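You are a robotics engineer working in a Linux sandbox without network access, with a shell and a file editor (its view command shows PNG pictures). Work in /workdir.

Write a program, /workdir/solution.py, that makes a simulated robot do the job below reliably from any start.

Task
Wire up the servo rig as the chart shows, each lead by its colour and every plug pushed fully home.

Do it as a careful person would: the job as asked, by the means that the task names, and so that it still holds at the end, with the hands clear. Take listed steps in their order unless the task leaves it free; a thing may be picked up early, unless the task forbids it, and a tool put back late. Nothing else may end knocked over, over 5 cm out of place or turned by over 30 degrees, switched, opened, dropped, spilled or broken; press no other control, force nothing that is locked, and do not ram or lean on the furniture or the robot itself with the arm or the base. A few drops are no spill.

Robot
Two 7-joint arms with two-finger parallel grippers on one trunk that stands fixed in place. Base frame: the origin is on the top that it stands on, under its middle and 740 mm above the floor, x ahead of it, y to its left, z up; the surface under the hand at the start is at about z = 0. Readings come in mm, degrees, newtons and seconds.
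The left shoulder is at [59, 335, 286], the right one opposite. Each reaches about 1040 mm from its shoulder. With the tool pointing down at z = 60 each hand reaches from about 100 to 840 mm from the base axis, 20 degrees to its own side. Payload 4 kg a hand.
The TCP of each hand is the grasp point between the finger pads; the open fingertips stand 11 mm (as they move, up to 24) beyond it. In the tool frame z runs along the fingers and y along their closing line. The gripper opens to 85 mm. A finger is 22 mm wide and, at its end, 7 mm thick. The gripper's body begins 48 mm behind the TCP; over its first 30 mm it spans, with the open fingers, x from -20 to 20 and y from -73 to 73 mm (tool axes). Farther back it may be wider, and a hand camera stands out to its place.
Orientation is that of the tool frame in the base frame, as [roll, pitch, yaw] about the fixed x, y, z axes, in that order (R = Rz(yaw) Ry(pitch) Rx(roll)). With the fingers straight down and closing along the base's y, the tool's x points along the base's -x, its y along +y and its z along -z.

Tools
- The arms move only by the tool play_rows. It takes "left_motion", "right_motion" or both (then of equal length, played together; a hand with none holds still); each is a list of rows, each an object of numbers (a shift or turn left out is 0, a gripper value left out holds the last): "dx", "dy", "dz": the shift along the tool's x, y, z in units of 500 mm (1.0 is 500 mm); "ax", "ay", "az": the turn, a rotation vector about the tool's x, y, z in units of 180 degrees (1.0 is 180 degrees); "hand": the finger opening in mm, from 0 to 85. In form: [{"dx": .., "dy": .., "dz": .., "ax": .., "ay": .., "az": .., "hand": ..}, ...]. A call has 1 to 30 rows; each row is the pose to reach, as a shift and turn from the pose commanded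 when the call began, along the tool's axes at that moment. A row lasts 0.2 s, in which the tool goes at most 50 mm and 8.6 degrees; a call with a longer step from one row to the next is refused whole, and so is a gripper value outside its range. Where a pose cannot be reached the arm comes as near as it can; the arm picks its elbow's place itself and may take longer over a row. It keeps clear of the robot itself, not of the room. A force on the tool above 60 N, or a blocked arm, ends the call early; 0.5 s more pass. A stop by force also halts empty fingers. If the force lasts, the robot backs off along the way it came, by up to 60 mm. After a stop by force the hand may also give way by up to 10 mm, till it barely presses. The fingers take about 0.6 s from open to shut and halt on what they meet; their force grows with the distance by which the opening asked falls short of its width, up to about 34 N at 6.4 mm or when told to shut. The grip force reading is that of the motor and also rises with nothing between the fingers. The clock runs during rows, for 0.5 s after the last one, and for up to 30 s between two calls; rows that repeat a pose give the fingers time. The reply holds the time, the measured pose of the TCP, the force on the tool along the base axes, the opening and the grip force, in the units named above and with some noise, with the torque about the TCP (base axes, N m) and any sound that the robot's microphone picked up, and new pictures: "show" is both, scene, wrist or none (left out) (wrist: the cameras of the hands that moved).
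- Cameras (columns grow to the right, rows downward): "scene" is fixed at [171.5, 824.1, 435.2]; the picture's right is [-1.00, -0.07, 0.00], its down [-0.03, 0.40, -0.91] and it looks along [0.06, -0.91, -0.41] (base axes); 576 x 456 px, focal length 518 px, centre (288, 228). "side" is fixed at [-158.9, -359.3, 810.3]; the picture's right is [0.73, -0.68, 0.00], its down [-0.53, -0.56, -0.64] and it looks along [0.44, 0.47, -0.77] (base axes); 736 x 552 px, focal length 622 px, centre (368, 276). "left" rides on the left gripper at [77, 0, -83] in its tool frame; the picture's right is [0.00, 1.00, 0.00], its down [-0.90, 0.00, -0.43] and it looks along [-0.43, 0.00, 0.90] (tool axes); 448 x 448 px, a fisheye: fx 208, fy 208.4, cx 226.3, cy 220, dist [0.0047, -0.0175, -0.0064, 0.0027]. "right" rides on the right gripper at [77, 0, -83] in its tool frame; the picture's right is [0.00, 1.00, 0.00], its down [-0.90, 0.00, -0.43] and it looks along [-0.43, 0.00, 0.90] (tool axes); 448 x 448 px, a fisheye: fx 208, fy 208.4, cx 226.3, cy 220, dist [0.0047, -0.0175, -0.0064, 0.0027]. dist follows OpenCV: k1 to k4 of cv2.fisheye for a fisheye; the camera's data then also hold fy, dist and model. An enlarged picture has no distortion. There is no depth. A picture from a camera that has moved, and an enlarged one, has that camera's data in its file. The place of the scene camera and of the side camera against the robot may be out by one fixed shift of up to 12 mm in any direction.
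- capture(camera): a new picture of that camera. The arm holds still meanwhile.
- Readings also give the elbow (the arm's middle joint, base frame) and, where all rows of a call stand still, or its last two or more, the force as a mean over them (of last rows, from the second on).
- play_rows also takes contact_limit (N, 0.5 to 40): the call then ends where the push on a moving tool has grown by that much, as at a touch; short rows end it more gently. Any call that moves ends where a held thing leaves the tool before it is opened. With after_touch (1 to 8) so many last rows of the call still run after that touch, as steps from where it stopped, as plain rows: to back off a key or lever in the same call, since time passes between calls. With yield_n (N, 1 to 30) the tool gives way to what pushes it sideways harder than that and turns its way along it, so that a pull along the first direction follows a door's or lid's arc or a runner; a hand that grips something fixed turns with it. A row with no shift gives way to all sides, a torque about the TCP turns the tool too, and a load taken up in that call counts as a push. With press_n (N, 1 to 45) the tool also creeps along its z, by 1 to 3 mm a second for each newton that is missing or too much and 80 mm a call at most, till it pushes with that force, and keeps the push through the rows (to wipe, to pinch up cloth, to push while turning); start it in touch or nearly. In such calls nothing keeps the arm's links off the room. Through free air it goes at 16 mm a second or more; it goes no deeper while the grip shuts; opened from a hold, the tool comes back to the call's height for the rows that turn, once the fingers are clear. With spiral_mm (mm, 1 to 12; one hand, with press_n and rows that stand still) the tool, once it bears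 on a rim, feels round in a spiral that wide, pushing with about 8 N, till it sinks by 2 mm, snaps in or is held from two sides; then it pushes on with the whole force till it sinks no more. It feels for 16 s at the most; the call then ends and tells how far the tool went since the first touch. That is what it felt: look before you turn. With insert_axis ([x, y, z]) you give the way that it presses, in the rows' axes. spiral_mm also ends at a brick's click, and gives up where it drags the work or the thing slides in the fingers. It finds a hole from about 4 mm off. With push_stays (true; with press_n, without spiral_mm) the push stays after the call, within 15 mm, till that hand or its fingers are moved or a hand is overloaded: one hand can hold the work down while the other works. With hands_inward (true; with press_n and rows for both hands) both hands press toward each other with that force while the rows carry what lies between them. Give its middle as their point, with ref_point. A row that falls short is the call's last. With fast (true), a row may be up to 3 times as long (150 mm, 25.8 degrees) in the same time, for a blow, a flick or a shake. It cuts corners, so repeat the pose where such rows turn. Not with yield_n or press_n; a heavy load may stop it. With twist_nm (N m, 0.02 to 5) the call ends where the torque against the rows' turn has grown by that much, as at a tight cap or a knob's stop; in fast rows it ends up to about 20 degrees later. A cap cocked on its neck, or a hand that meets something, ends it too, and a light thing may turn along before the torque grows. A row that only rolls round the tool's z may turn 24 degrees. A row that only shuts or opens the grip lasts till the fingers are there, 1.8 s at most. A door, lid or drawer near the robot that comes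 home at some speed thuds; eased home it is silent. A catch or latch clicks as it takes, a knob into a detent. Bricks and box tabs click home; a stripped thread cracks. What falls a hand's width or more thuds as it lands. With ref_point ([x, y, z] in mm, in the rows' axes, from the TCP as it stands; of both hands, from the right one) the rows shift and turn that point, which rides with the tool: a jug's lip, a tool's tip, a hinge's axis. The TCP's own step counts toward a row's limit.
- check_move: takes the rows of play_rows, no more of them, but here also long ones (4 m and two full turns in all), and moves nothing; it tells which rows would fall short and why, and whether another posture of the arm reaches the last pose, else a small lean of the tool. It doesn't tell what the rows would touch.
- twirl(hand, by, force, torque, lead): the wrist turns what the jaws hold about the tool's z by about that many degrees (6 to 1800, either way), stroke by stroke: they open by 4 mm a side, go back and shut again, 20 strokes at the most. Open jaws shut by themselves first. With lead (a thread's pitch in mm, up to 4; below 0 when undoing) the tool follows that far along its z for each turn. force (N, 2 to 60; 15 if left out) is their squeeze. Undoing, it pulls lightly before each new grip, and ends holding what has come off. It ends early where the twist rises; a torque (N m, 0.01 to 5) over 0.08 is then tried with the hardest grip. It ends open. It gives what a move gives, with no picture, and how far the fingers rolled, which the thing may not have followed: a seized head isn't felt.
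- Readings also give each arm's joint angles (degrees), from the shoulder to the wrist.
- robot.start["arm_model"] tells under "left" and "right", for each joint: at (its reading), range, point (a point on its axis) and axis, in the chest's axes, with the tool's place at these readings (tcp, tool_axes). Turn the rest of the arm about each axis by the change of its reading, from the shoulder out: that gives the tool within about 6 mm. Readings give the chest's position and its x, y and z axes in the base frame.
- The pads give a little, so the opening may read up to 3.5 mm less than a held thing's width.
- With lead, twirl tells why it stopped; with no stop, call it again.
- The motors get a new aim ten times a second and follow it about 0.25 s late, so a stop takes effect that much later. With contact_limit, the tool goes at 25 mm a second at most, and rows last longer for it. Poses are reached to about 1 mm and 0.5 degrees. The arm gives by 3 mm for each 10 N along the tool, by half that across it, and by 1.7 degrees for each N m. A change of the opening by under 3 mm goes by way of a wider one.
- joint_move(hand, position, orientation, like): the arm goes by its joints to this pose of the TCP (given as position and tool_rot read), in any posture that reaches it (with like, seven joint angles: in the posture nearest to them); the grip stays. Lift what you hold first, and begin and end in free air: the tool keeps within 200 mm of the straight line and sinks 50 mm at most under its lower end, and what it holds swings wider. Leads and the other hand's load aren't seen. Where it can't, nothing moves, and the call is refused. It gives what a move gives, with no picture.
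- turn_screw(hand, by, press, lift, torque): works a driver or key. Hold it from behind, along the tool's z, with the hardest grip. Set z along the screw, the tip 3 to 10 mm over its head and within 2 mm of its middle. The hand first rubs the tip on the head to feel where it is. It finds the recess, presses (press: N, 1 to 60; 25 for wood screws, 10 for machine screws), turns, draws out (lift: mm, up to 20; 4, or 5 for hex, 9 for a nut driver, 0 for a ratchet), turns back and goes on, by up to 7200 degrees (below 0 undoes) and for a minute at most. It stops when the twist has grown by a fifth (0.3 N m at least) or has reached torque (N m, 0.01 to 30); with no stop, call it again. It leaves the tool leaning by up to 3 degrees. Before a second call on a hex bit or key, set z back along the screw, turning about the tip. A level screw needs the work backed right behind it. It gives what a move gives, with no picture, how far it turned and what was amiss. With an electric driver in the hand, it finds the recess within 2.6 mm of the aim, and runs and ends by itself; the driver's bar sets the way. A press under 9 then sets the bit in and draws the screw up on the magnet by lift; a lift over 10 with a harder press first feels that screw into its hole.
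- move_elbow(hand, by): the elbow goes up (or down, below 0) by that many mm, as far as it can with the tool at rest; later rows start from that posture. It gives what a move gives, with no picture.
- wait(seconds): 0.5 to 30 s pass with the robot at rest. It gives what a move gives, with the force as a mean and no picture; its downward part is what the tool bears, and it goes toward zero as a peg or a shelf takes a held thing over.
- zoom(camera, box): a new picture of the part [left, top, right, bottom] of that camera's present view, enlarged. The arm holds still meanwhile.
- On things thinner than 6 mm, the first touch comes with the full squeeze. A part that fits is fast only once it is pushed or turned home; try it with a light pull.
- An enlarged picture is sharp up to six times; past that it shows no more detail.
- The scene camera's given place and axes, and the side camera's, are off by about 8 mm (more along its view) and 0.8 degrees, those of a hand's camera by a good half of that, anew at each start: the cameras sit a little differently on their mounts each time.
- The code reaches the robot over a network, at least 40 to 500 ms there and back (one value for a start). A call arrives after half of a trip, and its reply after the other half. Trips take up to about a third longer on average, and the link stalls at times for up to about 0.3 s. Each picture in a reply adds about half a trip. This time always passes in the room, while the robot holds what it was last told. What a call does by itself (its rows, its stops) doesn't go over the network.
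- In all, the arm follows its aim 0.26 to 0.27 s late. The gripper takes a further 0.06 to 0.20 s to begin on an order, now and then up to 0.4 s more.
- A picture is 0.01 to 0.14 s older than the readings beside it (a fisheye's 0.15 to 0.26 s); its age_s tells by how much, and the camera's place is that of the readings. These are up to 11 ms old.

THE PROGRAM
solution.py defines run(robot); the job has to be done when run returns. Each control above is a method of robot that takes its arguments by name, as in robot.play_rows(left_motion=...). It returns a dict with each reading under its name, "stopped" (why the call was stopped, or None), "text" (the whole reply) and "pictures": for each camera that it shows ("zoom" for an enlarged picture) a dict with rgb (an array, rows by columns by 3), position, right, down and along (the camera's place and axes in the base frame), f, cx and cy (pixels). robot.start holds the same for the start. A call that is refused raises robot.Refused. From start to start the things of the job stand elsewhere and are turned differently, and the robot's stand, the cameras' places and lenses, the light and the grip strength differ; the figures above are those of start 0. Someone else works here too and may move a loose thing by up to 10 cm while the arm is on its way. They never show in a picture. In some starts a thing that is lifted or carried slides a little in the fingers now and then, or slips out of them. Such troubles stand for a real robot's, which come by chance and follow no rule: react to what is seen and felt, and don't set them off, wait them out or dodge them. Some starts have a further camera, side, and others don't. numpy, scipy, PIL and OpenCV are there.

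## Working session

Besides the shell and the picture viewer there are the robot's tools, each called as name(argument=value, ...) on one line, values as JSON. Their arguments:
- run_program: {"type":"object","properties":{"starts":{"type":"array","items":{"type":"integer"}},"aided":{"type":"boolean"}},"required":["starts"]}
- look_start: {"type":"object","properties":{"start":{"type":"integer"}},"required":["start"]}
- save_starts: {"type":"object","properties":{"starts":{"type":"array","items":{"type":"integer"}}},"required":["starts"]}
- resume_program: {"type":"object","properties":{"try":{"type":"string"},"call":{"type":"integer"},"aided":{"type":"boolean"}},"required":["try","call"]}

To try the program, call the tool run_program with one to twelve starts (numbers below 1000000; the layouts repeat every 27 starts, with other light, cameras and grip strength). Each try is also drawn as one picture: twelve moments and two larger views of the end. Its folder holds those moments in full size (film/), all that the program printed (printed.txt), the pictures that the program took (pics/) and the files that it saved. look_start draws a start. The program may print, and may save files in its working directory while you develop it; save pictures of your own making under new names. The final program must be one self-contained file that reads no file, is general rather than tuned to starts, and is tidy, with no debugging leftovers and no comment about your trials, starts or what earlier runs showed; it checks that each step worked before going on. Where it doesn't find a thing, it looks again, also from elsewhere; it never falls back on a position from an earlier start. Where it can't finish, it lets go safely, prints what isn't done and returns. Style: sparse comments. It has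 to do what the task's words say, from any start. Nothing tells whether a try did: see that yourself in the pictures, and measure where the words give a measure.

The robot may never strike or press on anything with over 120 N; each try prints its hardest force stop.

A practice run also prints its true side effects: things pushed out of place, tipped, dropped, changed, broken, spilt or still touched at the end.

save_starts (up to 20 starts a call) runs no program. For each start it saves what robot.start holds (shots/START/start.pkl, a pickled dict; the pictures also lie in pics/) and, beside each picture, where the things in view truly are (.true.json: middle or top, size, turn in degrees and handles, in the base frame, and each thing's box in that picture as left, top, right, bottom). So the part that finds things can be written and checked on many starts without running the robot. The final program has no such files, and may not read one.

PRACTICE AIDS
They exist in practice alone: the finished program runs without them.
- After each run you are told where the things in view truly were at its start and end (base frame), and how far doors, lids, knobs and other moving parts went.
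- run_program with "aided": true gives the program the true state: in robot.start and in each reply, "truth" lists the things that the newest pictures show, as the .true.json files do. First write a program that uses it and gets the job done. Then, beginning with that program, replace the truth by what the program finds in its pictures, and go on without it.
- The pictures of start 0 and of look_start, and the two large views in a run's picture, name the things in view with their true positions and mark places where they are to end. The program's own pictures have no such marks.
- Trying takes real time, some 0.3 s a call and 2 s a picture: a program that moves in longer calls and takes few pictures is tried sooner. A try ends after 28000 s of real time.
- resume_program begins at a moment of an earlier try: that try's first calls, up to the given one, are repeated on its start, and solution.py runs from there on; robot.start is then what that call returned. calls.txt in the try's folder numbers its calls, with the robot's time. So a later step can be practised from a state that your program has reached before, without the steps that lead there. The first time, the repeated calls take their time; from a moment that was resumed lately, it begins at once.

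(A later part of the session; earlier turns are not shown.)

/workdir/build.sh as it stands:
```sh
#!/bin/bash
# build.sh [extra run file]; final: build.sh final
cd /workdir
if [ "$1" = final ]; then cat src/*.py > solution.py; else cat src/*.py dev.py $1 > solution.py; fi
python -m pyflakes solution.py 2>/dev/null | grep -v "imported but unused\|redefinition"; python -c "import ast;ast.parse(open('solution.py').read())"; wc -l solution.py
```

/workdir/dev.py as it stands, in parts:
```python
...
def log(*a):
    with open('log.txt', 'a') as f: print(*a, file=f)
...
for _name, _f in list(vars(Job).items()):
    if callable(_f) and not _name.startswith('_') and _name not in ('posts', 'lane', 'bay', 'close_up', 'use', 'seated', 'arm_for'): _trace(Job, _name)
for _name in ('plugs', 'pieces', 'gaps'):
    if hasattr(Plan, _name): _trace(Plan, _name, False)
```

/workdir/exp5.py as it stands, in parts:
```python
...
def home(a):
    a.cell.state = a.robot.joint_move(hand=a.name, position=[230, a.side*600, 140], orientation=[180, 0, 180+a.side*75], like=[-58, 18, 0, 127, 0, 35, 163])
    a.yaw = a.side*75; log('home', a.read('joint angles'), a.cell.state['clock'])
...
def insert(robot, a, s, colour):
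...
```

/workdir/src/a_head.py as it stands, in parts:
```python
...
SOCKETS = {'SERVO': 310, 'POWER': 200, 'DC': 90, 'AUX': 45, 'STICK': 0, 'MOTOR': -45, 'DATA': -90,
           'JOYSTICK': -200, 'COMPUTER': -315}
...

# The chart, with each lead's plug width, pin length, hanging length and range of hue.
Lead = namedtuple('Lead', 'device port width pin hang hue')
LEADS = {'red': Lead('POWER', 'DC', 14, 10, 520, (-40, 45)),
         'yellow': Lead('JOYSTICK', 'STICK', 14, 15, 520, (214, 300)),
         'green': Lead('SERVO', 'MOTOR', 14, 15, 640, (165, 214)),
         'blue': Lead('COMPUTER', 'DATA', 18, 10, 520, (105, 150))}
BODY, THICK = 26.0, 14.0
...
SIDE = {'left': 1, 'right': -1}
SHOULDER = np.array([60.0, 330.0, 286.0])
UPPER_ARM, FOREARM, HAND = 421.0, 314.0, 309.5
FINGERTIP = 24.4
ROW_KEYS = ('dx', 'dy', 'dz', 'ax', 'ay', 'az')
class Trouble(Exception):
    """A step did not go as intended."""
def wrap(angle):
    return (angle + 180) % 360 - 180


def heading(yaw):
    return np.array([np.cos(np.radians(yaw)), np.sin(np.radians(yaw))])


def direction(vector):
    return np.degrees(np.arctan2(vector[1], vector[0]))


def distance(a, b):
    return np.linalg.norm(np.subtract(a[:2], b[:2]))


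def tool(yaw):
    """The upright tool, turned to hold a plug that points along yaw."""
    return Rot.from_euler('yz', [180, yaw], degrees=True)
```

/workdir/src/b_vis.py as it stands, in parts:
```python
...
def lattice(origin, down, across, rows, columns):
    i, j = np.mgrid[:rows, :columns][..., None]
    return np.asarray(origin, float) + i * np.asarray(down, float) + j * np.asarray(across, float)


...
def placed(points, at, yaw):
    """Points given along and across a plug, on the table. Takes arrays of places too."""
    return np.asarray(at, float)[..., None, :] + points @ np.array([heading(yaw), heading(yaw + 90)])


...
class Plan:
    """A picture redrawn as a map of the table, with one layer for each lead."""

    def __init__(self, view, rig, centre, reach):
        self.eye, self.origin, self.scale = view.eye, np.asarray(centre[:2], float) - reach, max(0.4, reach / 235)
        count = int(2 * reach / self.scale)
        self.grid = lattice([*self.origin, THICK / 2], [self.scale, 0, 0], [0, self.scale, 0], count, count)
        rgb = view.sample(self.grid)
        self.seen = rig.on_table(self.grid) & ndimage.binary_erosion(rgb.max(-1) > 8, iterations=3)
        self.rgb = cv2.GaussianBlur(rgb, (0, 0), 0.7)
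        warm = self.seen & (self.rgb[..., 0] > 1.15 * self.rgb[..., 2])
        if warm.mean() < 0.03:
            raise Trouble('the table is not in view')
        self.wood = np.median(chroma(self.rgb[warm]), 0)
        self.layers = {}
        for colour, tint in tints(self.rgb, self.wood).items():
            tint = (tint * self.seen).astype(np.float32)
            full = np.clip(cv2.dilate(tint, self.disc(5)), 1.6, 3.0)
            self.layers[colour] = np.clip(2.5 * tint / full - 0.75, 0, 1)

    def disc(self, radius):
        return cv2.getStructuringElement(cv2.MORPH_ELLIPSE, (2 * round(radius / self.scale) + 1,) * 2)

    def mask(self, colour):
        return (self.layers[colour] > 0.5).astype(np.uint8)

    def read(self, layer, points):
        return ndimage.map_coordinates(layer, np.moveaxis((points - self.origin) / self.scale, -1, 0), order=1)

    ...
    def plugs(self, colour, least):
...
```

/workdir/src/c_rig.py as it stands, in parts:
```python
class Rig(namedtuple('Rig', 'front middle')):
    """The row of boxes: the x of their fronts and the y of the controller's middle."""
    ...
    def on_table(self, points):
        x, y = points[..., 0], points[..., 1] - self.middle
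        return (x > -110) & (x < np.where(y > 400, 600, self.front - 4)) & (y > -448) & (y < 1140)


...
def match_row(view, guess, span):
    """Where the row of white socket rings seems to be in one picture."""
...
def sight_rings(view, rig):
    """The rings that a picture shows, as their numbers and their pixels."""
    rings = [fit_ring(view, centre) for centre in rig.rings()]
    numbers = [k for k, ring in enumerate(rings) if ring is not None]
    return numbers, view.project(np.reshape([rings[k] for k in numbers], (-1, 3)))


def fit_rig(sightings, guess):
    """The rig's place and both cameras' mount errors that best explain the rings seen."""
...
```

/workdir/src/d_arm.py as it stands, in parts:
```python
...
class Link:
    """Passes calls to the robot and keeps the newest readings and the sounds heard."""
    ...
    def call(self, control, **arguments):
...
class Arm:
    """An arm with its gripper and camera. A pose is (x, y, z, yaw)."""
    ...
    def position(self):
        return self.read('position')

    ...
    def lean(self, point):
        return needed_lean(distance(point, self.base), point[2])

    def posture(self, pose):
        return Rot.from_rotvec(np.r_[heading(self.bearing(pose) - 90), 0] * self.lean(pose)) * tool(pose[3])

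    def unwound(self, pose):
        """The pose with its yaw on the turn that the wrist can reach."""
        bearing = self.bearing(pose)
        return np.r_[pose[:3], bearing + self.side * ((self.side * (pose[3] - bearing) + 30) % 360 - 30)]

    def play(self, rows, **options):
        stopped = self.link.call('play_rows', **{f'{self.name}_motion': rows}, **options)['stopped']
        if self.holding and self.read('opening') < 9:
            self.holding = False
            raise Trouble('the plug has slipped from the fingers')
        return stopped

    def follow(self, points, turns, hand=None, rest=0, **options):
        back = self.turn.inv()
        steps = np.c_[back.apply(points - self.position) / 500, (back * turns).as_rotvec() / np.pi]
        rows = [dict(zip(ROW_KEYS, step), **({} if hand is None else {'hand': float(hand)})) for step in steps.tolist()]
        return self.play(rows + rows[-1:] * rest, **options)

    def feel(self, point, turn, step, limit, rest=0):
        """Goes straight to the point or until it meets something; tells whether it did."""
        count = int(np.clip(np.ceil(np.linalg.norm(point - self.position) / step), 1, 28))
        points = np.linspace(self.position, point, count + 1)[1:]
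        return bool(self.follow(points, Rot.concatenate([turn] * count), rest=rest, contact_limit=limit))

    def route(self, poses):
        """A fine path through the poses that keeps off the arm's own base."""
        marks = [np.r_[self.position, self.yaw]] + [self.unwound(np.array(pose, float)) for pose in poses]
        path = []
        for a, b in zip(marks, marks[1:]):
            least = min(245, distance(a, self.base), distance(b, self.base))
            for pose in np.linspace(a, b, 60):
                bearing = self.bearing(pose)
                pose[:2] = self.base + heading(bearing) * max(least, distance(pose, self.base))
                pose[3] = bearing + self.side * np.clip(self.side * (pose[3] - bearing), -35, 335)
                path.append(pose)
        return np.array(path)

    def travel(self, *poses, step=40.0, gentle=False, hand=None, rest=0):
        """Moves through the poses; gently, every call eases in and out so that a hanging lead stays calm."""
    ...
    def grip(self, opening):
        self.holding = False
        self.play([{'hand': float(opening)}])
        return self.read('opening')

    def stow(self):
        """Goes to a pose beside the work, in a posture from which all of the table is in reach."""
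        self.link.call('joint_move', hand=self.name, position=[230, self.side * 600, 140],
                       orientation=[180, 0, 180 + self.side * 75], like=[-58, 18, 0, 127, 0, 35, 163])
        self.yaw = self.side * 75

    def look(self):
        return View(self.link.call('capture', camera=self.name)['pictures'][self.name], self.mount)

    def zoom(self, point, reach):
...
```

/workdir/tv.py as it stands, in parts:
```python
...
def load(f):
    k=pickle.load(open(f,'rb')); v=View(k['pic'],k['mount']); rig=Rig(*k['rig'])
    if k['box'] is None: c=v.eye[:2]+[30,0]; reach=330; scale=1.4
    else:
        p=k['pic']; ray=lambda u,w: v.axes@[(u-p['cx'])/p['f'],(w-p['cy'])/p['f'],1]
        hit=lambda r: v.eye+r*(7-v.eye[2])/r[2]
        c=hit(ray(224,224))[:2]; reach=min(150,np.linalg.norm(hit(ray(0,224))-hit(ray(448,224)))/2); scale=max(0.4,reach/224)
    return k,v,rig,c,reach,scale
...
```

View /workdir/v/a.png

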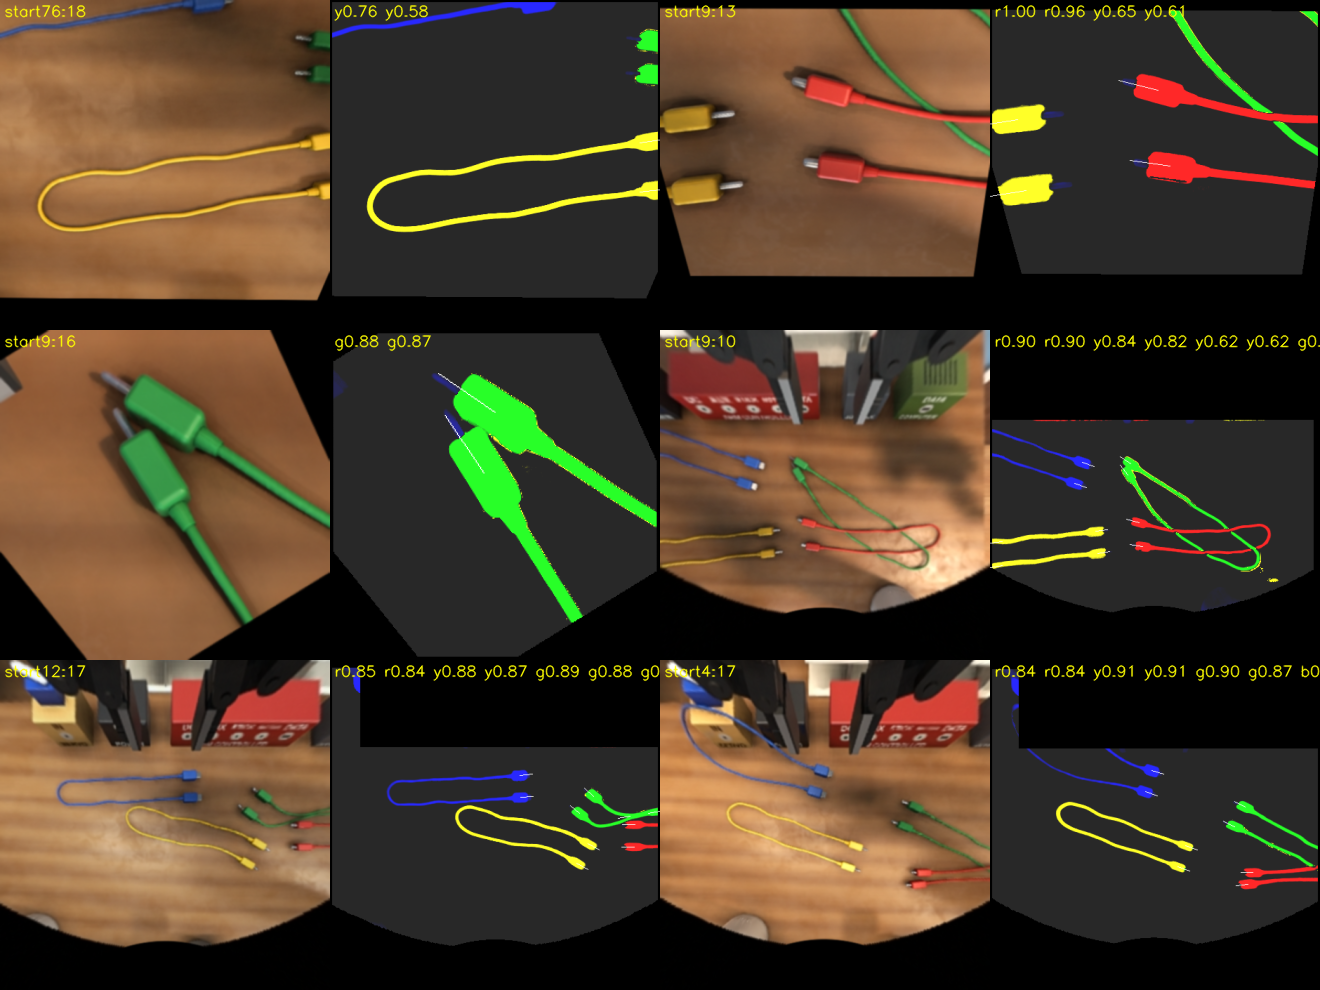

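```bash
cd /workdir && python - <<'E'
s=open('src/a_head.py').read()
s=s.replace("Lead = namedtuple('Lead', 'device port width pin hang hue')","Lead = namedtuple('Lead', 'device port arm width pin hang hue')")
s=s.replace("'DC', 14","'DC', 'left', 14").replace("'STICK', 14","'STICK', 'right', 14").replace("'MOTOR', 14","'MOTOR', 'left', 14").replace("'DATA', 18","'DATA', 'right', 18")
s=s.replace("# The chart, with each lead's plug width","# The chart, with each lead's arm, plug width")
s=s.replace("FINGERTIP = 24.4","FINGERTIP, FINGER = 24.4, 7.0")
open('src/a_head.py','w').write(s)
s=open('src/c_rig.py').read()
s=s.replace("np.where(y > 400, 600, self.front - 4)","np.where(y > 520, 600, self.front - 4)")
open('src/c_rig.py','w').write(s)
s=open('src/b_vis.py').read()
s=s.replace("def __init__(self, view, rig, centre, reach):","def __init__(self, view, rig, centre, reach, height=THICK / 2):").replace("lattice([*self.origin, THICK / 2]","lattice([*self.origin, height]")
s+='''
    def pieces(self, colour, other):
        """Into how many pieces a lead falls where it meets the other: more if it lies underneath."""
        _, labels, stats, _ = cv2.connectedComponentsWithStats(self.mask(colour))
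        met = np.unique(labels[cv2.dilate(self.mask(other), self.disc(3)) > 0])
        return int((stats[met[met > 0], cv2.CC_STAT_AREA] * self.scale ** 2 > 25).sum())

    def room(self, colour, plug, back):
        """The width that other plugs leave free to the left and right of a plug, this far behind its middle."""
        bulk = sum(cv2.morphologyEx(self.mask(c), cv2.MORPH_OPEN, self.disc(4.5)) for c in LEADS)
        gaps = np.arange(2.5, 22, 0.5)

        def free(side):
            strip = lattice([0, side * (LEADS[colour].width / 2 + gaps[0])], [0, side * 0.5], [1, 0], len(gaps), 25)
            taken = self.read(bulk, placed(strip - [back + 12, 0], plug.at, plug.yaw)).sum(1) > 1
            return gaps[taken].min(initial=gaps[-1])
        return np.array([free(1), free(-1)])
'''
open('src/b_vis.py','w').write(s)
s=open('src/d_arm.py').read()
a=s.index('    def unwound'); b=s.index('    def play')
s=s[:a]+'''    def unwound(self, pose, last):
        """The pose with its yaw on a turn that the wrist can reach, as near as may be to the last yaw."""
        yaws = last + wrap(pose[3] - last) + np.array([0, -360, 360, -720, 720])
        twists = self.side * (yaws - self.bearing(pose))
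        return np.r_[pose[:3], yaws[(twists > -25) & (twists < 360)][0]]

'''+s[b:]
s=s.replace('''        marks = [np.r_[self.position, self.yaw]] + [self.unwound(np.array(pose, float)) for pose in poses]
        path = []
        for a, b in zip(marks, marks[1:]):
            least = min(245, distance(a, self.base), distance(b, self.base))
            for pose in np.linspace(a, b, 60):''','''        path, end = [], np.r_[self.position, self.yaw]
        for mark in poses:
            start, end = end, self.unwound(np.array(mark, float), end[3])
            least = min(245, distance(start, self.base), distance(end, self.base))
            for pose in np.linspace(start, end, 60):''').replace("-35, 335)","-30, 365)")
s=s.replace('''        self.link.call('joint_move\'''','''        if self.side * self.position[1] < 300:
            self.travel([290, self.side * 330, 220, self.side * 45])
        self.link.call('joint_move\'''')
open('src/d_arm.py','w').write(s)
E
cat > src/e_job.py <<'E'


Hold = namedtuple('Hold', 'nose drop square')


class Job:
    def __init__(self, robot):
        self.link = Link(robot)
        self.arms = {name: Arm(self.link, name) for name in SIDE}
        self.rig, self.arm, self.sightings = None, None, []
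        self.wired, self.expected = set(), {}

    def use(self, name):
        """Only one arm is out at a time."""
        if self.arm not in (None, self.arms[name]):
            self.arm.stow()
        self.arm = self.arms[name]
        return self.arm

    def prepare(self):
        for arm in self.arms.values():
            x, y, z = arm.position
            arm.travel([min(x, 330), y, z, 0], [300, arm.side * 330, 260, arm.side * 20])
            arm.stow()

    def calibrate(self, name):
        arm = self.use(name)
        if self.rig is None:
            arm.travel([290, 0, 190, 0], hand=85, rest=1)
            self.rig = match_row(arm.look(), Rig(430, 0), 150)
        for back, across, height, yaw in [(100, 190, 130, 0), (100, 60, 110, 90), (90, -40, 110, -35), (110, 0, 190, 0)]:
            arm.travel([self.rig.front - back, self.rig.middle + arm.side * across, height, arm.side * yaw],
                       hand=85, rest=1)
            view = arm.look()
            self.sightings.append((name, view.pic, *sight_rings(view, match_row(view, self.rig, 18))))
        self.rig, mounts = fit_rig(self.sightings, self.rig)
        for other, mount in mounts.items():
            self.arms[other].mount = mount
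        return self.rig

    # Looking

    def posts(self, name, near):
        """Poses from which an arm overlooks the table, the one nearest to the point first."""
        side = SIDE[name]
        posts = [[self.rig.front - 110, self.rig.middle + side * y, 190, 0] for y in (-130, 60, 250)]
        if name == 'left':
            posts += [[200, 680, 230, 90], [180, 900, 200, 90]]
        return sorted(posts, key=lambda post: distance(post[:2] - 50 * heading(post[3]), near))

    def survey(self, post):
        self.arm.travel(post, hand=50, rest=1)
        view = self.arm.look()
        return Plan(view, self.rig, view.eye, 340)

    def close_up(self, point, reach, **options):
        return Plan(self.arm.zoom(point, reach), self.rig, point, reach, **options)

    def loose(self, plan, colour, least, centre, reach):
        return [plug for plug in plan.plugs(colour, least) if distance(plug.at, centre) < reach
                and all(distance(plug.at, self.rig.socket(socket)) > 28 for socket in self.wired)]

    def find(self, colour):
        """The loose plugs of a lead, from the first post that shows any."""
        own = LEADS[colour].arm
        doubtful = []
        for name in sorted(SIDE, key=own.__ne__):
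            for post in self.posts(name, self.expected[colour]):
                self.use(name)
                found, tiles = [], []
                for guess in self.loose(self.survey(post), colour, 0.45, post, 380)[:5]:
                    if len(found) < self.missing(colour) and all(distance(guess.at, tile) > 45 for tile in tiles):
                        tiles.append(guess.at)
                        for plug in self.loose(self.close_up(guess.at, 85), colour, 0.5, guess.at, 55):
                            if all(distance(plug.at, other.at) > 12 for other in found):
                                (found if plug.score > 0.72 else doubtful).append(plug)
                if found:
                    return found
        if not doubtful:
            raise Trouble(f'no loose {colour} plug is to be seen')
        return [max(doubtful, key=lambda plug: plug.score)]

    def missing(self, colour):
        return len({LEADS[colour].device, LEADS[colour].port} - self.wired)

    def upper_first(self, pair):
        """Two leads in the order in which they can be lifted off each other."""
        arm = self.use(LEADS[pair[0]].arm)
        plan = self.survey([self.rig.front - 110, self.rig.middle - arm.side * 150, 190, 0])
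        near = [cv2.dilate(plan.mask(colour), plan.disc(5)) > 0 for colour in pair]
        spots, votes = plan.grid[near[0] & near[1]], 0
        for _ in range(3):
            if len(spots):
                spot = min(spots, key=lambda point: distance(point, plan.eye))
                tile = self.close_up(spot, 70)
                votes += tile.pieces(*pair) - tile.pieces(*pair[::-1])
                spots = spots[np.linalg.norm(spots - spot, axis=1) > 55]
        return pair[::-1] if votes > 0 else pair

    # Handling plugs

    def take(self, colour, rank):
        """Picks up the loose plug of a lead that ranks first."""
        plug = min(self.find(colour), key=rank)
        self.expected[colour] = plug.at
        own = self.arms[LEADS[colour].arm]
        if distance(plug.at, own.base) > 780:
            self.use(next(name for name in SIDE if name != own.name))
            self.grasp(colour, plug)
            self.carry([self.rig.front - 120, self.rig.middle, 45, 0])
            self.put_down(colour)
            raise Trouble(f'the {colour} plug had to be handed over')
        self.use(own.name)
        return self.grasp(colour, plug)

    def hover(self, colour, plug):
        """Looks at a plug from straight behind it until it lies where it is thought to."""
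        for _ in range(3):
            self.arm.travel([*plug.at, 120, plug.yaw], hand=LEADS[colour].width + 14, rest=1)
            plan, last = self.close_up(plug.at, 70), plug
            plug = max(self.loose(plan, colour, 0.5, last.at, 40), default=None,
                       key=lambda seen: seen.score - distance(seen.at, last.at) / 60)
            if plug is None:
                break
            if distance(plug.at, last.at) < 10 and abs(wrap(plug.yaw - last.yaw)) < 15:
                return plan, plug
        raise Trouble(f'the {colour} plug is not where it was')

    def grasp(self, colour, plug):
        arm, width = self.arm, LEADS[colour].width
        plan, plug = self.hover(colour, plug)
        ahead, left = heading(plug.yaw), heading(plug.yaw + 90)
        if abs(plug.at[1] - self.rig.middle) < 420 and plug.at[0] + np.abs(ahead) @ [14, width / 2 + 42] > self.rig.front:
            self.nudge(colour, plug, np.array([-50, 0]))
        for back in (3, 10, 17):
            room = plan.room(colour, plug, back)
            if room.min() >= FINGER + 2:
                break
        else:
            self.nudge(colour, plug, 30 * left * (1 if room[0] > room[1] else -1))
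        gaps = (room - FINGER) / 2
        at = plug.at - back * ahead + left * (gaps[0] - gaps[1]) / 2
        arm.travel([*at, 55, plug.yaw], hand=width + gaps.sum(), rest=1)
        turn = arm.posture(np.r_[at, FINGERTIP, plug.yaw])
        if arm.feel(np.r_[at, 35], turn, 5, 6):
            arm.travel([*at, 60, plug.yaw])
            self.nudge(colour, plug, 30 * left * (1 if room[0] > room[1] else -1))
        # Lightly held, the plug slides up the pads until it lies flat on the table.
        arm.grip(width - 1.7)
        arm.feel(np.r_[at, 19], turn, 3, 20, rest=1)
        opening = arm.grip(0)
        if not 11 < opening < width + 2:
            raise Trouble(f'the fingers closed on {opening:.0f} mm and not on the {colour} plug')
        arm.holding = True
        drop = arm.position[2] - THICK / 2
        arm.travel([*at, 50, plug.yaw])
        if opening < width - 2:
            self.roll_over(colour)
        return Hold(BODY / 2 + back, drop, back < 15 and drop < 23 and abs(arm.lean(np.r_[at, FINGERTIP])) < 0.03)

    def nudge(self, colour, plug, shift):
        """Slides a plug out of a tight spot under the closed fingertips."""
        arm = self.arm
        yaw = plug.yaw if abs(shift[0]) < 40 else 0
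        arm.travel([*plug.at, 90, yaw], hand=0, rest=2)
        arm.travel([*plug.at, 55, yaw])
        if arm.feel(np.r_[plug.at, 30], arm.turn, 1.5, 3):
            arm.feel(arm.position + np.r_[shift, 0], arm.turn, 4, 20)
        self.expected[colour] = arm.position[:2]
        raise Trouble(f'there was no room to grip the {colour} plug')

    def roll_over(self, colour):
        """Lays a flat plug that was found on its edge down on its face."""
        raise Trouble(f'the {colour} plug lay on its edge')

    def carry(self, goal):
        """Carries a plug above the other leads, well in front of the arm's base."""
        arm = self.arm
        start = arm.position[:2]
        marks = [np.r_[min(goal[0], self.rig.front - 70), goal[1], 110, goal[3]]]
        if start[1] > 520 > goal[1]:
            marks.insert(0, np.r_[self.rig.front - 70, 520, 170, 60])
        height = np.clip(distance(start, goal) / 2, 80, 170)
        arm.travel(np.r_[start + 0.3 * (marks[0][:2] - start), height, arm.yaw], *marks, goal, step=25)

    def put_down(self, colour):
        arm = self.arm
        at = arm.position[:2]
        arm.feel(np.r_[at, FINGERTIP], arm.turn, 4, 5)
        arm.grip(LEADS[colour].width + 14)
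        self.expected[colour] = at
        arm.travel([*at, 120, arm.yaw])

    # Moving whole leads

    def lane(self, colour):
        """A U-shaped track on the free end of the table."""
        bearing = {'red': 95, 'green': 72}[colour]
        leg, yaw = (LEADS[colour].hang - 130) / 2, bearing + 25
        shape = np.array([[0, -90], [-leg, -90], [-leg - 32, -77], [-leg - 45, -45], [-leg - 32, -13], [-leg, 0], [0, 0]])
        return np.c_[placed(shape, SHOULDER[:2] + 570 * heading(bearing), yaw), yaw + np.array([180, 180, 135, 90, 45, 0, 0])]

    def bay(self, colour, landing):
        """A U-shaped track in front of the rig that ends at the lead's device."""
        front, middle = self.rig
        first, last = middle + landing, middle + SOCKETS[LEADS[colour].device]
        track = np.array([[front - 125, first, -180], [front - 200, first, -170], [front - 225, first - 35, -90],
                          [front - 170, last + 10, -30], [front - 70, last, 0]])
        base = self.arms['right'].base
        for pose in track:
            pose[:2] = base + heading(direction(pose[:2] - base)) * max(245, distance(pose, base))
        return track

    def shift(self, colour, track):
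        """Lifts a lead clear by one plug and lays it down again along the track."""
        self.take(colour, lambda plug: plug.at[0])
        arm, hang, front = self.arm, LEADS[colour].hang, self.rig.front
        high, yaw = hang + 100, arm.yaw
        peel, above = (np.minimum(arm.position[:2] - back * heading(yaw), [front - 70, np.inf]) for back in (130, 30))
        arm.travel([*peel, 280, yaw], [*above, high - 170, yaw], gentle=True)
        arm.travel([*above, high, yaw], gentle=True, step=15)
        if above[1] < 550 < track[0, 1]:
            arm.travel([front - 110, max(150, above[1]), high, 110], [front - 110, 550, high, 180], gentle=True)
        for height in (high, hang - 10):
            arm.travel(np.insert(track[0], 2, height), gentle=True)
        run = np.r_[0, np.cumsum(np.linalg.norm(np.diff(track[:, :2], axis=0), axis=1))]
        arm.travel(*np.insert(track, 2, np.interp(run, [0, run[-1]], [hang - 10, 45]), axis=1), step=25)
        self.put_down(colour)
        if track[0, 1] > 550:
            arm.stow()

    # Plugging in

    def push(self, goal):
        """Pushes the held plug toward its socket; tells whether it snapped home."""
        arm, mark = self.arm, len(self.link.heard)
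        arm.feel(np.r_[goal[0] + 14, arm.position[1:]], arm.turn, 2, 20)
        return self.snapped(mark)

    def snapped(self, mark):
        sounds = self.link.heard[mark:]
        return sounds.rfind('snap') > sounds.rfind('pop')

    def plug_in(self, colour, socket):
        lead, hole = LEADS[colour], self.rig.socket(socket)
        hold = self.take(colour, lambda plug: distance(plug.at, hole))
        arm = self.arm
        if hold.square:
            goal = hole + [-hold.nose, 0, hold.drop]
            ready = goal - [lead.pin + 5, 0, 0]
            self.carry([*(ready - [20, 0, 0]), 0])
            arm.travel([*ready, 0], rest=1)
            mark = len(self.link.heard)
            if not self.push(goal):
                arm.play([{}] * 5, press_n=20, spiral_mm=4, insert_axis=[-1, 0, 0])
                if not self.snapped(mark):
                    self.push(goal)
            if self.snapped(mark):
                self.wired.add(socket)
                return self.let_go(colour)
            arm.feel(arm.position - [lead.pin + 15, 0, 0], arm.turn, 3, 35)
        self.carry([hole[0] - 85, hole[1], 45, 0])
        self.put_down(colour)
        raise Trouble(f'the {colour} plug did not go into {socket}')

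    def let_go(self, colour):
        arm = self.arm
        arm.grip(LEADS[colour].width + 14)
        x, y, z = arm.position
        arm.travel([x - 3, y, z + 40, 0], [self.rig.front - 70, y, 140, 0])

    # The whole job

    def recover(self):
        """Gets the hand empty and clear after a step has gone wrong."""
        arm = self.arm
        if arm.holding:
            arm.travel([min(arm.position[0], self.rig.front - 70), arm.position[1], 60, arm.yaw], step=25)
            arm.feel(np.r_[arm.position[:2], FINGERTIP], arm.turn, 4, 5)
        arm.grip(max(arm.read('opening'), 30))
        arm.travel([*arm.position[:2], max(arm.position[2], 130), arm.yaw])

    def attempt(self, step, *arguments):
        for tries_left in range(6, -1, -1):
            try:
                return step(*arguments)
            except Trouble:
                self.recover()
                if not tries_left:
                    raise

    def work(self):
        self.prepare()
        for name in ('right', 'left'):
            self.calibrate(name)
        for colour, lead in LEADS.items():
            self.expected[colour] = [250, self.rig.middle - 100 * SIDE[lead.arm]]
        for colour in self.attempt(self.upper_first, ('green', 'red')):
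            self.attempt(self.shift, colour, self.lane(colour))
        pair = self.attempt(self.upper_first, ('blue', 'yellow'))
        for colour, landing in zip(pair, (-130, -40)):
            self.attempt(self.shift, colour, self.bay(colour, landing))
            self.attempt(self.plug_in, colour, LEADS[colour].device)
        for colour in ('blue', 'yellow'):
            self.expected[colour] = [self.rig.front - 100, self.rig.middle - 90]
            self.attempt(self.plug_in, colour, LEADS[colour].port)
        for colour in ('green', 'red'):
            for socket in (LEADS[colour].device, LEADS[colour].port):
                self.attempt(self.plug_in, colour, socket)
        self.survey([self.rig.front - 110, self.rig.middle, 190, 0])
        self.arm.stow()


def run(robot):
    job = Job(robot)
    try:
        job.work()
    except Trouble as trouble:
        print('Not done:', trouble)
E
sed -i "s/('posts', 'lane', 'bay', 'close_up', 'use', 'seated', 'arm_for')/('posts', 'lane', 'bay', 'close_up', 'use', 'missing', 'snapped', 'survey', 'attempt', 'work', 'loose')/; s/('plugs', 'pieces', 'gaps')/('plugs', 'pieces', 'room')/" dev.py
cat > lg.sh <<'E'
#!/bin/bash
# lg.sh run-pattern : short story of a run
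for d in $(ls -d /workdir/runs/*$1); do echo "== $(basename $d) $(tail -1 $d/calls.txt) snaps $(grep -c 'HEARD.*snap' $d/log.txt)"; grep "^!!\|^> shift\|^> plug_in\|^< upper\|REFUSED\|HEARD\|^< push = False\|^> nudge\|^> roll" $d/log.txt | grep -v "HEARD snap STOP" | sed 's/ \[[^]]*\] F .*HEARD/ HEARD/; s/ STOP.*//; s/\[\[.*//; s/^> plug_in [a-z]* /+/; s/^> shift /~/;s/TROUBLE in //' | cut -c1-110 | tr '\n' '|'; echo; cat $d/printed.txt | tail -5; done
E
chmod +x lg.sh; ./build.sh
```

```text
792 solution.py
```

run_program(starts=[0], aided=true)

```text
start 0: the program ran to its end; ended at 539 s after 292 calls; force stops 0; side effects: none; picture: runs/018_start0/film.png
truly, at the start (base frame, mm): red lead middle [257.0, -244.0, 3.0]; red plug middle [176.0, -120.0, 7.0], turned 20.0 degrees; red plug middle [216.0, -101.0, 7.0], turned 23.0 degrees; yellow lead middle [196.0, 208.0, 3.0]; yellow plug middle [186.0, 57.0, 7.0], turned -175.0 degrees; yellow plug middle [230.0, 61.0, 7.0], turned -175.0 degrees; green lead middle [248.0, -156.0, 4.0]; green plug middle [273.0, 24.0, 7.0], turned -17.0 degrees; green plug middle [315.0, 11.0, 7.0], turned -10.0 degrees; blue lead middle [329.0, 331.0, 3.0]; blue plug middle [273.0, 193.0, 7.0], turned 166.0 degrees; blue plug middle [316.0, 183.0, 7.0], turned 166.0 degrees; wiring chart middle [580.0, 98.0, 161.0], turned -88.0 degrees; purple t-shirt middle [567.0, 550.0, 345.0]
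truly, at the end (base frame, mm): red lead middle [247.0, 197.0, 19.0]; red plug middle [381.0, 240.0, 31.0], turned -90.0 degrees; red plug middle [381.0, 130.0, 30.0], turned 90.0 degrees; yellow lead middle [244.0, -71.0, 11.0]; yellow plug middle [383.0, -160.0, 30.0], turned -90.0 degrees; yellow plug middle [383.0, 40.0, 30.0], turned -90.0 degrees; green lead middle [259.0, 179.0, 14.0]; green plug middle [383.0, 350.0, 30.0], turned 6.0 degrees; green plug middle [383.0, -5.0, 30.0], turned 90.0 degrees; blue lead middle [246.0, -168.0, 10.0]; blue plug middle [381.0, -275.0, 31.0], turned -90.0 degrees; blue plug middle [381.0, -50.0, 30.0], turned -90.0 degrees
```

```bash
cd /workdir; ./lg.sh 018_start0
```

```text
== 018_start0 292 539.0 s joint_move snaps 8
< upper_first = [red green]|~red |~green |< upper_first = [blue yellow]|~blue |+COMPUTER|  #112 236s r 15 [ 382.  -275.    47.9] HEARD snap |~yellow |+JOYSTICK|  #149 304s r 18 [ 382.7 -160.    47.9] HEARD snap |+DATA|+STICK|  #181 347s r 18 [380.9  40.1  47.3] HEARD snap |+SERVO|< push = False|< push = False|!! plug_in the green plug did not go into SERVO|+SERVO|+MOTOR|+POWER|+DC|
```

View /workdir/runs/018_start0/film.png

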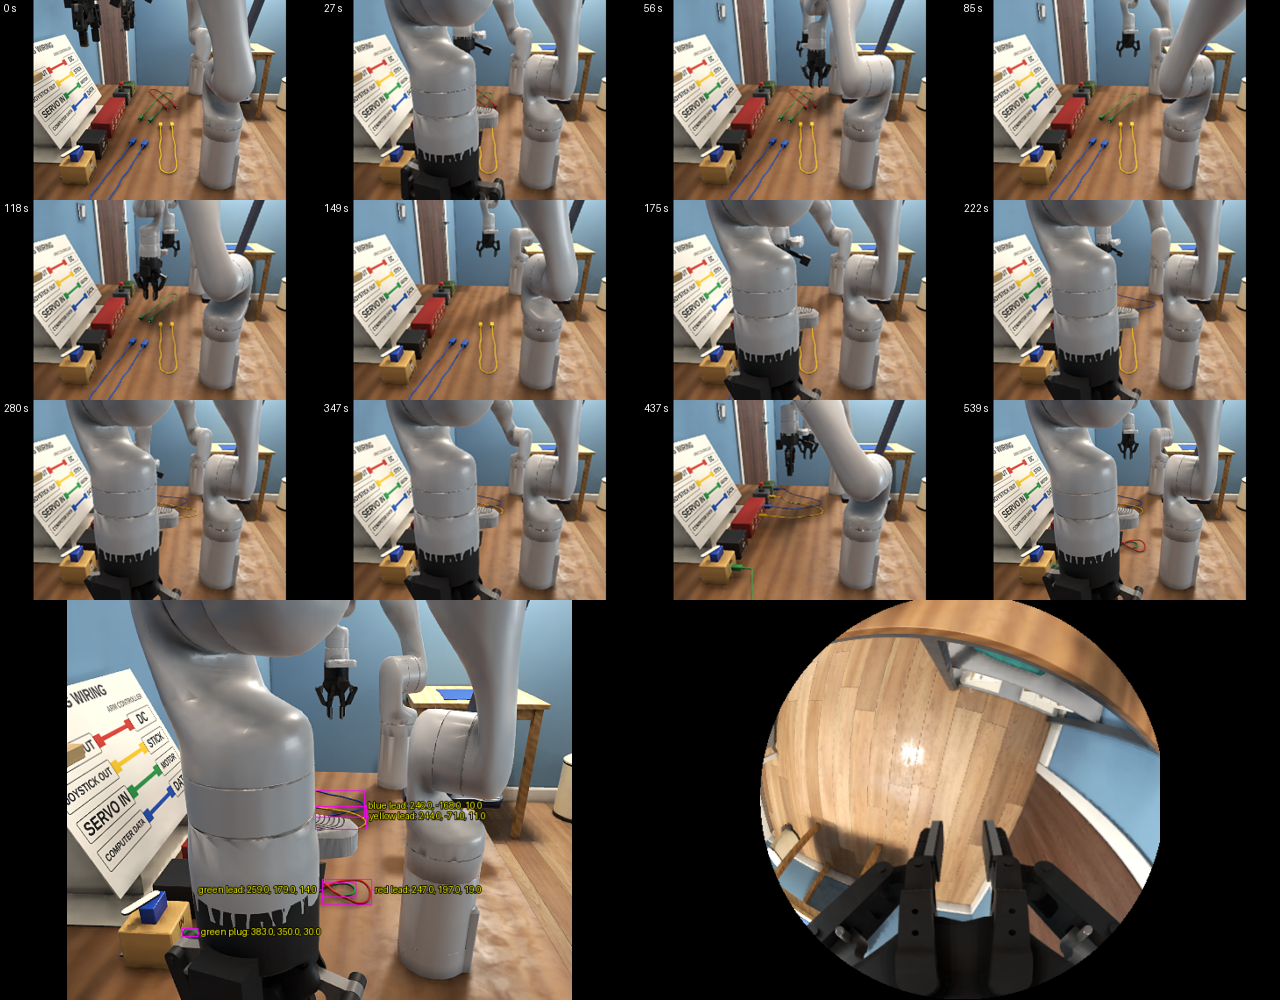

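```bash
cd /workdir && d=runs/018_start0; grep -B3 -A1 "HEARD snap" $d/log.txt | grep "#" | sed 's/J \[[^]]*\]//' | cut -c1-120 | grep -B1 HEARD | grep -v "^--"; echo; awk '/> plug_in green SERVO/{c++} c==1' $d/log.txt | sed 's/J \[[^]]*\]//' | cut -c1-190 | grep -v "^> \|^< plugs"; grep "^< grasp" $d/log.txt | tr '\n' ' '
```

```text
  #111 233s r 2 [ 364.3 -275.8   47.8] [-180.   -0. -180.] F [ 0.  0. -0.] o 18.2 32.1   
  #112 236s r 15 [ 382.  -275.    47.9] [ 180.   -1. -180.] F [-17.   4.   4.] o 18.2 32.1  HEARD snap 
  #148 299s r 2 [ 358.9 -159.8   47.7] [ 180.   -0. -180.] F [-1.  1. -0.] o 13.8 32.6   
  #149 304s r 18 [ 382.7 -160.    47.9] [-180.   -1. -180.] F [-15.   1.   3.] o 13.8 32.5  HEARD snap 
  #164 322s r 2 [364.7 -49.4  47. ] [180.  -0. 180.] F [-0.  0.  0.] o 17.9 32.6   
  #165 326s r 15 [380.9 -49.8  47.3] [-180.   -1. -180.] F [-2.  0. -0.] o 17.9 31.9  HEARD snap STOP stopped in row 15 
  #180 343s r 2 [358.6  39.5  47.1] [ 180.    0. -180.] F [ 0. -1. -0.] o 13.9 32.0   
  #181 347s r 18 [380.9  40.1  47.3] [-180.   -1. -180.] F [-19.  -3.   6.] o 13.9 31.9  HEARD snap 
  #223 416s l 2 [359.4 350.1  47.9] [180.   0. 180.] F [ 1. -0. -0.] o 13.6 31.8   
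  #224 421s l 17 [380.5 350.1  47.4] [180.  -0. 180.] F [-2.  1. -0.] o 13.6 32.0  HEARD snap STOP stopped in row 17 (le
  #250 465s l 2 [359.7  -5.   47.1] [ 180.    0. -180.] F [ 0.  1. -0.] o 14.0 32.1   
  #251 469s l 17 [380.   -5.   48.1] [179.  -0. 180.] F [-1. -1.  0.] o 14.0 32.3  HEARD snap STOP stopped in row 17 (le
  #268 497s l 2 [364.3 240.1  47.8] [180.  -0. 180.] F [ 0. -0. -0.] o 13.8 32.2   
  #269 501s l 15 [381.9 239.9  47.8] [179.  -1. 180.] F [-1.  0.  0.] o 13.8 32.2  HEARD snap STOP stopped in row 15 (le
  #285 527s l 2 [364.9 130.9  47.2] [-180.    0. -180.] F [ 0.  0. -0.] o 14.0 32.2   
  #286 530s l 15 [379.7 130.   47.4] [180.  -0. 180.] F [-2. -0. -0.] o 14.0 31.9  HEARD snap STOP stopped in row 15 (le

  #184 353s r 10 [ 292.3 -329.9  220.7] [-179.   -0.  135.] F [ 1. -0.  1.] o 27.8 0.0   
  #185 358s r joint_move [ 230.3 -599.4  139.5] [-180.   -0.  105.] F [1. 0. 0.] o 27.8 0.0   
  #186 360s l 9 [180.6 900.2 200.1] [-180.   -0.  -90.] F [ 0. -0. -0.] o 49.8 0.1   
  #187 [k041] left capture   r[8, 903, 11]/119,72 r[67, 1001, 7]/112,90 y[383, -160, 30]/0,89 y[383, 40, 30]/0,90 g[235, 878, 11]/96,67 g[318, 942, 7]/97,90 b[381, -275, 31]/0,88 b[381, -50,
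  #188 [k042] left zoom [133, 113, 247, 227]  r[8, 903, 11]/119,72 r[67, 1001, 7]/112,90 y[383, -160, 30]/0,89 y[383, 40, 30]/0,90 g[235, 878, 11]/96,67 g[318, 942, 7]/97,90 b[381, -275, 31]
  #189 [k043] left zoom [96, 162, 192, 258]  r[8, 903, 11]/119,72 r[67, 1001, 7]/112,90 y[383, -160, 30]/0,89 y[383, 40, 30]/0,90 g[235, 878, 11]/96,67 g[318, 942, 7]/97,90 b[381, -275, 31]/
< find = [P(235.1,877.3/100 0.96) P(316.0,940.7/95 0.95)]
  #190 363s l 4 [234.5 877.8 119.7] [-180.    0.  -80.] F [-0.  0. -0.] o 27.9 0.1   
  #191 [k044] left zoom [163, 140, 287, 264]  r[8, 903, 11]/119,72 r[67, 1001, 7]/112,90 y[383, -160, 30]/0,89 y[383, 40, 30]/0,90 g[235, 878, 11]/96,67 g[318, 942, 7]/97,90 b[381, -275, 31]
< hover = [Plan P(233.2,877.1/96 0.96)]
< room green P(233.2,877.1/96 0.96) 3 = [21.5 21.5]
  #192 364s l 3 [233.8 874.2  54.7] [180.   0. -84.] F [ 0. -0. -1.] o 27.9 0.1   
  #193 366s l 4 [233.1 874.3  35.7] [-180.    0.  -84.] F [ 0.  0. -0.] o 27.9 0.1   
  #194 367s l 1 [233.1 874.4  35.5] [-180.    0.  -84.] F [0. 0. 1.] o 14.0 5.9   
  #195 369s l 7 [233.3 874.3  24.3] [-180.    0.  -84.] F [-1. -2.  8.] o 14.0 5.6   
  #196 370s l 1 [233.2 874.3  24.3] [-180.    0.  -84.] F [-0. -1.  8.] o 14.0 31.9   
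  #197 370s l 1 [234.1 873.6  43.9] [-180.   -0.  -84.] F [-0. -1. -1.] o 14.0 32.2   
< grasp = [16.00 17.30 True]
< take = [16.00 17.30 True]
  #198 374s l 15 [306.9 588.  170.4] [ 180.    0. -110.] F [0. 0. 0.] o 14.0 32.6   
  #199 378s l 15 [338.5 350.7  46.5] [-180.   -0. -180.] F [-1. -0. -0.] o 14.0 32.1   
  #200 379s l 2 [358.9 350.4  47.5] [-180.   -0.  180.] F [-0. -0. -0.] o 14.0 32.7   
  #201 382s l 18 [369.1 350.3  48.3] [-180.   -1.  180.] F [-2.  0.  1.] o 14.0 31.9   STOP stopped in row 13 (left hand): the force on the tool changed by as much as was asked; the commande
< push = False
  #202 389s l 5 [376.4 350.3  50.3] [180.  -4. 180.] F [-1.  0. -1.] o 14.0 32.0   STOP stopped in row 5 (left hand): it sank and bears again, or is held from two sides; the commanded pose i
  #203 392s l 9 [376.7 350.3  50.4] [180.  -5. 180.] F [-2.  0. -2.] o 14.0 32.4   STOP stopped in row 8 (left hand): the force on the tool changed by as much as was asked; the commanded pos
< push = False
  #204 394s l 10 [346.9 350.   51. ] [180.  -4. 180.] F [ 0. -1. -0.] o 14.0 31.9   
  #205 396s l 6 [309.8 351.   44. ] [ 180.   -0. -180.] F [ 0. -0.  0.] o 14.0 32.6   
  #206 398s l 5 [310.  350.6  24.4] [ 180.   -0. -180.] F [-1.  0.  1.] o 14.0 32.3   
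  #207 398s l 1 [310.  350.6  24.4] [180.  -0. 180.] F [-1.  0. -1.] o 28.1 0.1   
  #208 400s l 3 [309.  351.7 120.1] [180.   0. 180.] F [0. 0. 1.] o 28.1 0.1   
!! TROUBLE in plug_in the green plug did not go into SERVO
  #209 401s l 1 [309.2 351.6 119.8] [180.   0. 180.] F [-0.  0.  1.] o 30.1 0.1   
  #210 402s l 1 [309.6 351.5 130.5] [-180.   -0.  180.] F [-1.  0. -0.] o 30.1 0.0   
< grasp = [16.00 17.30 True] < grasp = [16.00 17.20 True] < grasp = [16.00 17.10 True] < grasp = [16.00 17.40 True] < grasp = [16.00 17.20 True] < grasp = [16.00 17.20 True] < grasp = [16.00 17.10 True] < grasp = [16.00 17.10 True] < grasp = [16.00 17.30 True] < grasp = [16.00 17.00 True] < grasp = [16.00 18.00 True] < grasp = [16.00 17.40 True] < grasp = [16.00 17.30 True] 
```

```bash
cd /workdir && cat >> dev.py <<'E'
def resumed(robot, run, name, wired=()):
    import glob
    K = [pickle.load(open(f, 'rb')) for f in sorted(glob.glob(f'/workdir/runs/{run}/k*.pkl'))]
    class R: pass
    r = R(); r.start = dict(robot.start); r.Refused = robot.Refused
    firsts = {n: next(k for k in K if k['arm'] == n and k['box'] is None) for n in SIDE}
    r.start['pictures'] = {n: firsts[n]['pic'] for n in SIDE}
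    job = Job(r); job.link.robot = robot
    for n, a in job.arms.items():
        s = firsts[n]['state']
        a.first = firsts[n]['pic'], np.array(s[n + '_position']), Rot.from_euler('xyz', s[n + '_tool_rot'], degrees=True)
        a.mount = [k for k in K if k['arm'] == n][-1]['mount']
        a.yaw = a.unwound(np.r_[a.position, direction(a.turn.apply([-1, 0, 0]))], a.bearing(a.position) + a.side * (179 - a.read('joint angles')[6]))[3]
    job.rig = Rig(*K[-1]['rig']); job.arm = job.arms[name]; job.wired = set(wired)
    job.expected = {c: [250, 0] for c in LEADS}
    return job
def true_plug(job, colour, tag=''):
    a = job.arm; r = job.link.robot.capture(camera=a.name)
    t = min([t for t in r['truth'] if colour + ' plug' in t['name']], key=lambda t: np.linalg.norm(t['centre'] - a.position))
    log('TRUE', tag, 'tilt', t['tilt'], 'yaw', round(wrap(t['yaw'] + 90)), 'at', np.array(t['centre']), 'in hand', a.turn.inv().apply(t['centre'] - a.position), 'tcp', a.position, 'F', a.read('ft_force'), a.read('opening'), a.read('grip_force'))
    return t
E
cat > x.py <<'E'
def run(robot):
    job = resumed(robot, '018_start0', 'left'); arm = job.arm
    at = np.array([233.5, 874.1]); yaw = 96; T = lambda tag: true_plug(job, 'green', tag)
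    log(T('start'))
    def pitched(p): return Rot.from_euler('yz', [180 - p, yaw], degrees=True)
    for variant in ('plain', 'slow', 'light', 'back', 'pitch'):
        p = at - (5 * heading(yaw) if variant == 'back' else 0)
        arm.travel([*p, 55, yaw], hand=28, rest=1)
        turn = pitched(-12 if variant == 'pitch' else 0)
        if variant == 'pitch': arm.follow(np.array([[*p, 50]] * 2), Rot.concatenate([pitched(-6), turn]))
        arm.feel(np.r_[p, 35], turn, 5, 6); T(variant + ' down')
        arm.grip(14 - (1.0 if variant == 'light' else 1.7)); T('light')
        if variant == 'pitch':
            arm.follow(np.linspace([*p, 35], [*p, 20], 7)[1:], Rot.concatenate([pitched(-10 + 2 * k) for k in range(6)]), rest=1, contact_limit=20)
        else:
            arm.feel(np.r_[p, 19], turn, 0.7 if variant == 'slow' else 3, 20, rest=1)
        T('pressed')
        arm.grip(0); T('grip')
        arm.travel([*p, 50, yaw]); T('lifted')
        arm.feel(np.r_[p, 25], tool(yaw), 4, 5); arm.grip(28)
E
./build.sh x.py
```

```text
833 solution.py
```

resume_program(try="018_start0", call=191, aided=true)

```text
start 0: the program ran to its end; ended at 417 s after 67 calls; force stops 0; side effects: none; picture: runs/019_start0/film.png
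truly, at the start (base frame, mm): red lead middle [257.0, -244.0, 3.0]; red plug middle [176.0, -120.0, 7.0], turned 20.0 degrees; red plug middle [216.0, -101.0, 7.0], turned 23.0 degrees; yellow lead middle [196.0, 208.0, 3.0]; yellow plug middle [186.0, 57.0, 7.0], turned -175.0 degrees; yellow plug middle [230.0, 61.0, 7.0], turned -175.0 degrees; green lead middle [248.0, -156.0, 4.0]; green plug middle [273.0, 24.0, 7.0], turned -17.0 degrees; green plug middle [315.0, 11.0, 7.0], turned -10.0 degrees; blue lead middle [329.0, 331.0, 3.0]; blue plug middle [273.0, 193.0, 7.0], turned 166.0 degrees; blue plug middle [316.0, 183.0, 7.0], turned 166.0 degrees; wiring chart middle [580.0, 98.0, 161.0], turned -88.0 degrees; purple t-shirt middle [567.0, 550.0, 345.0]
truly, at the end (base frame, mm): red lead middle [117.0, 811.0, 4.0]; red plug middle [10.0, 902.0, 11.0], turned 30.0 degrees; red plug middle [65.0, 961.0, 7.0], turned 27.0 degrees; yellow lead middle [244.0, -71.0, 10.0]; yellow plug middle [383.0, -160.0, 30.0], turned -90.0 degrees; yellow plug middle [383.0, 40.0, 30.0], turned -90.0 degrees; green lead middle [294.0, 743.0, 4.0]; green plug middle [232.0, 879.0, 11.0], turned 3.0 degrees; green plug middle [316.0, 950.0, 7.0], turned 5.0 degrees; blue lead middle [246.0, -168.0, 9.0]; blue plug middle [381.0, -275.0, 30.0], turned -90.0 degrees; blue plug middle [381.0, -50.0, 30.0], turned -90.0 degrees
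```

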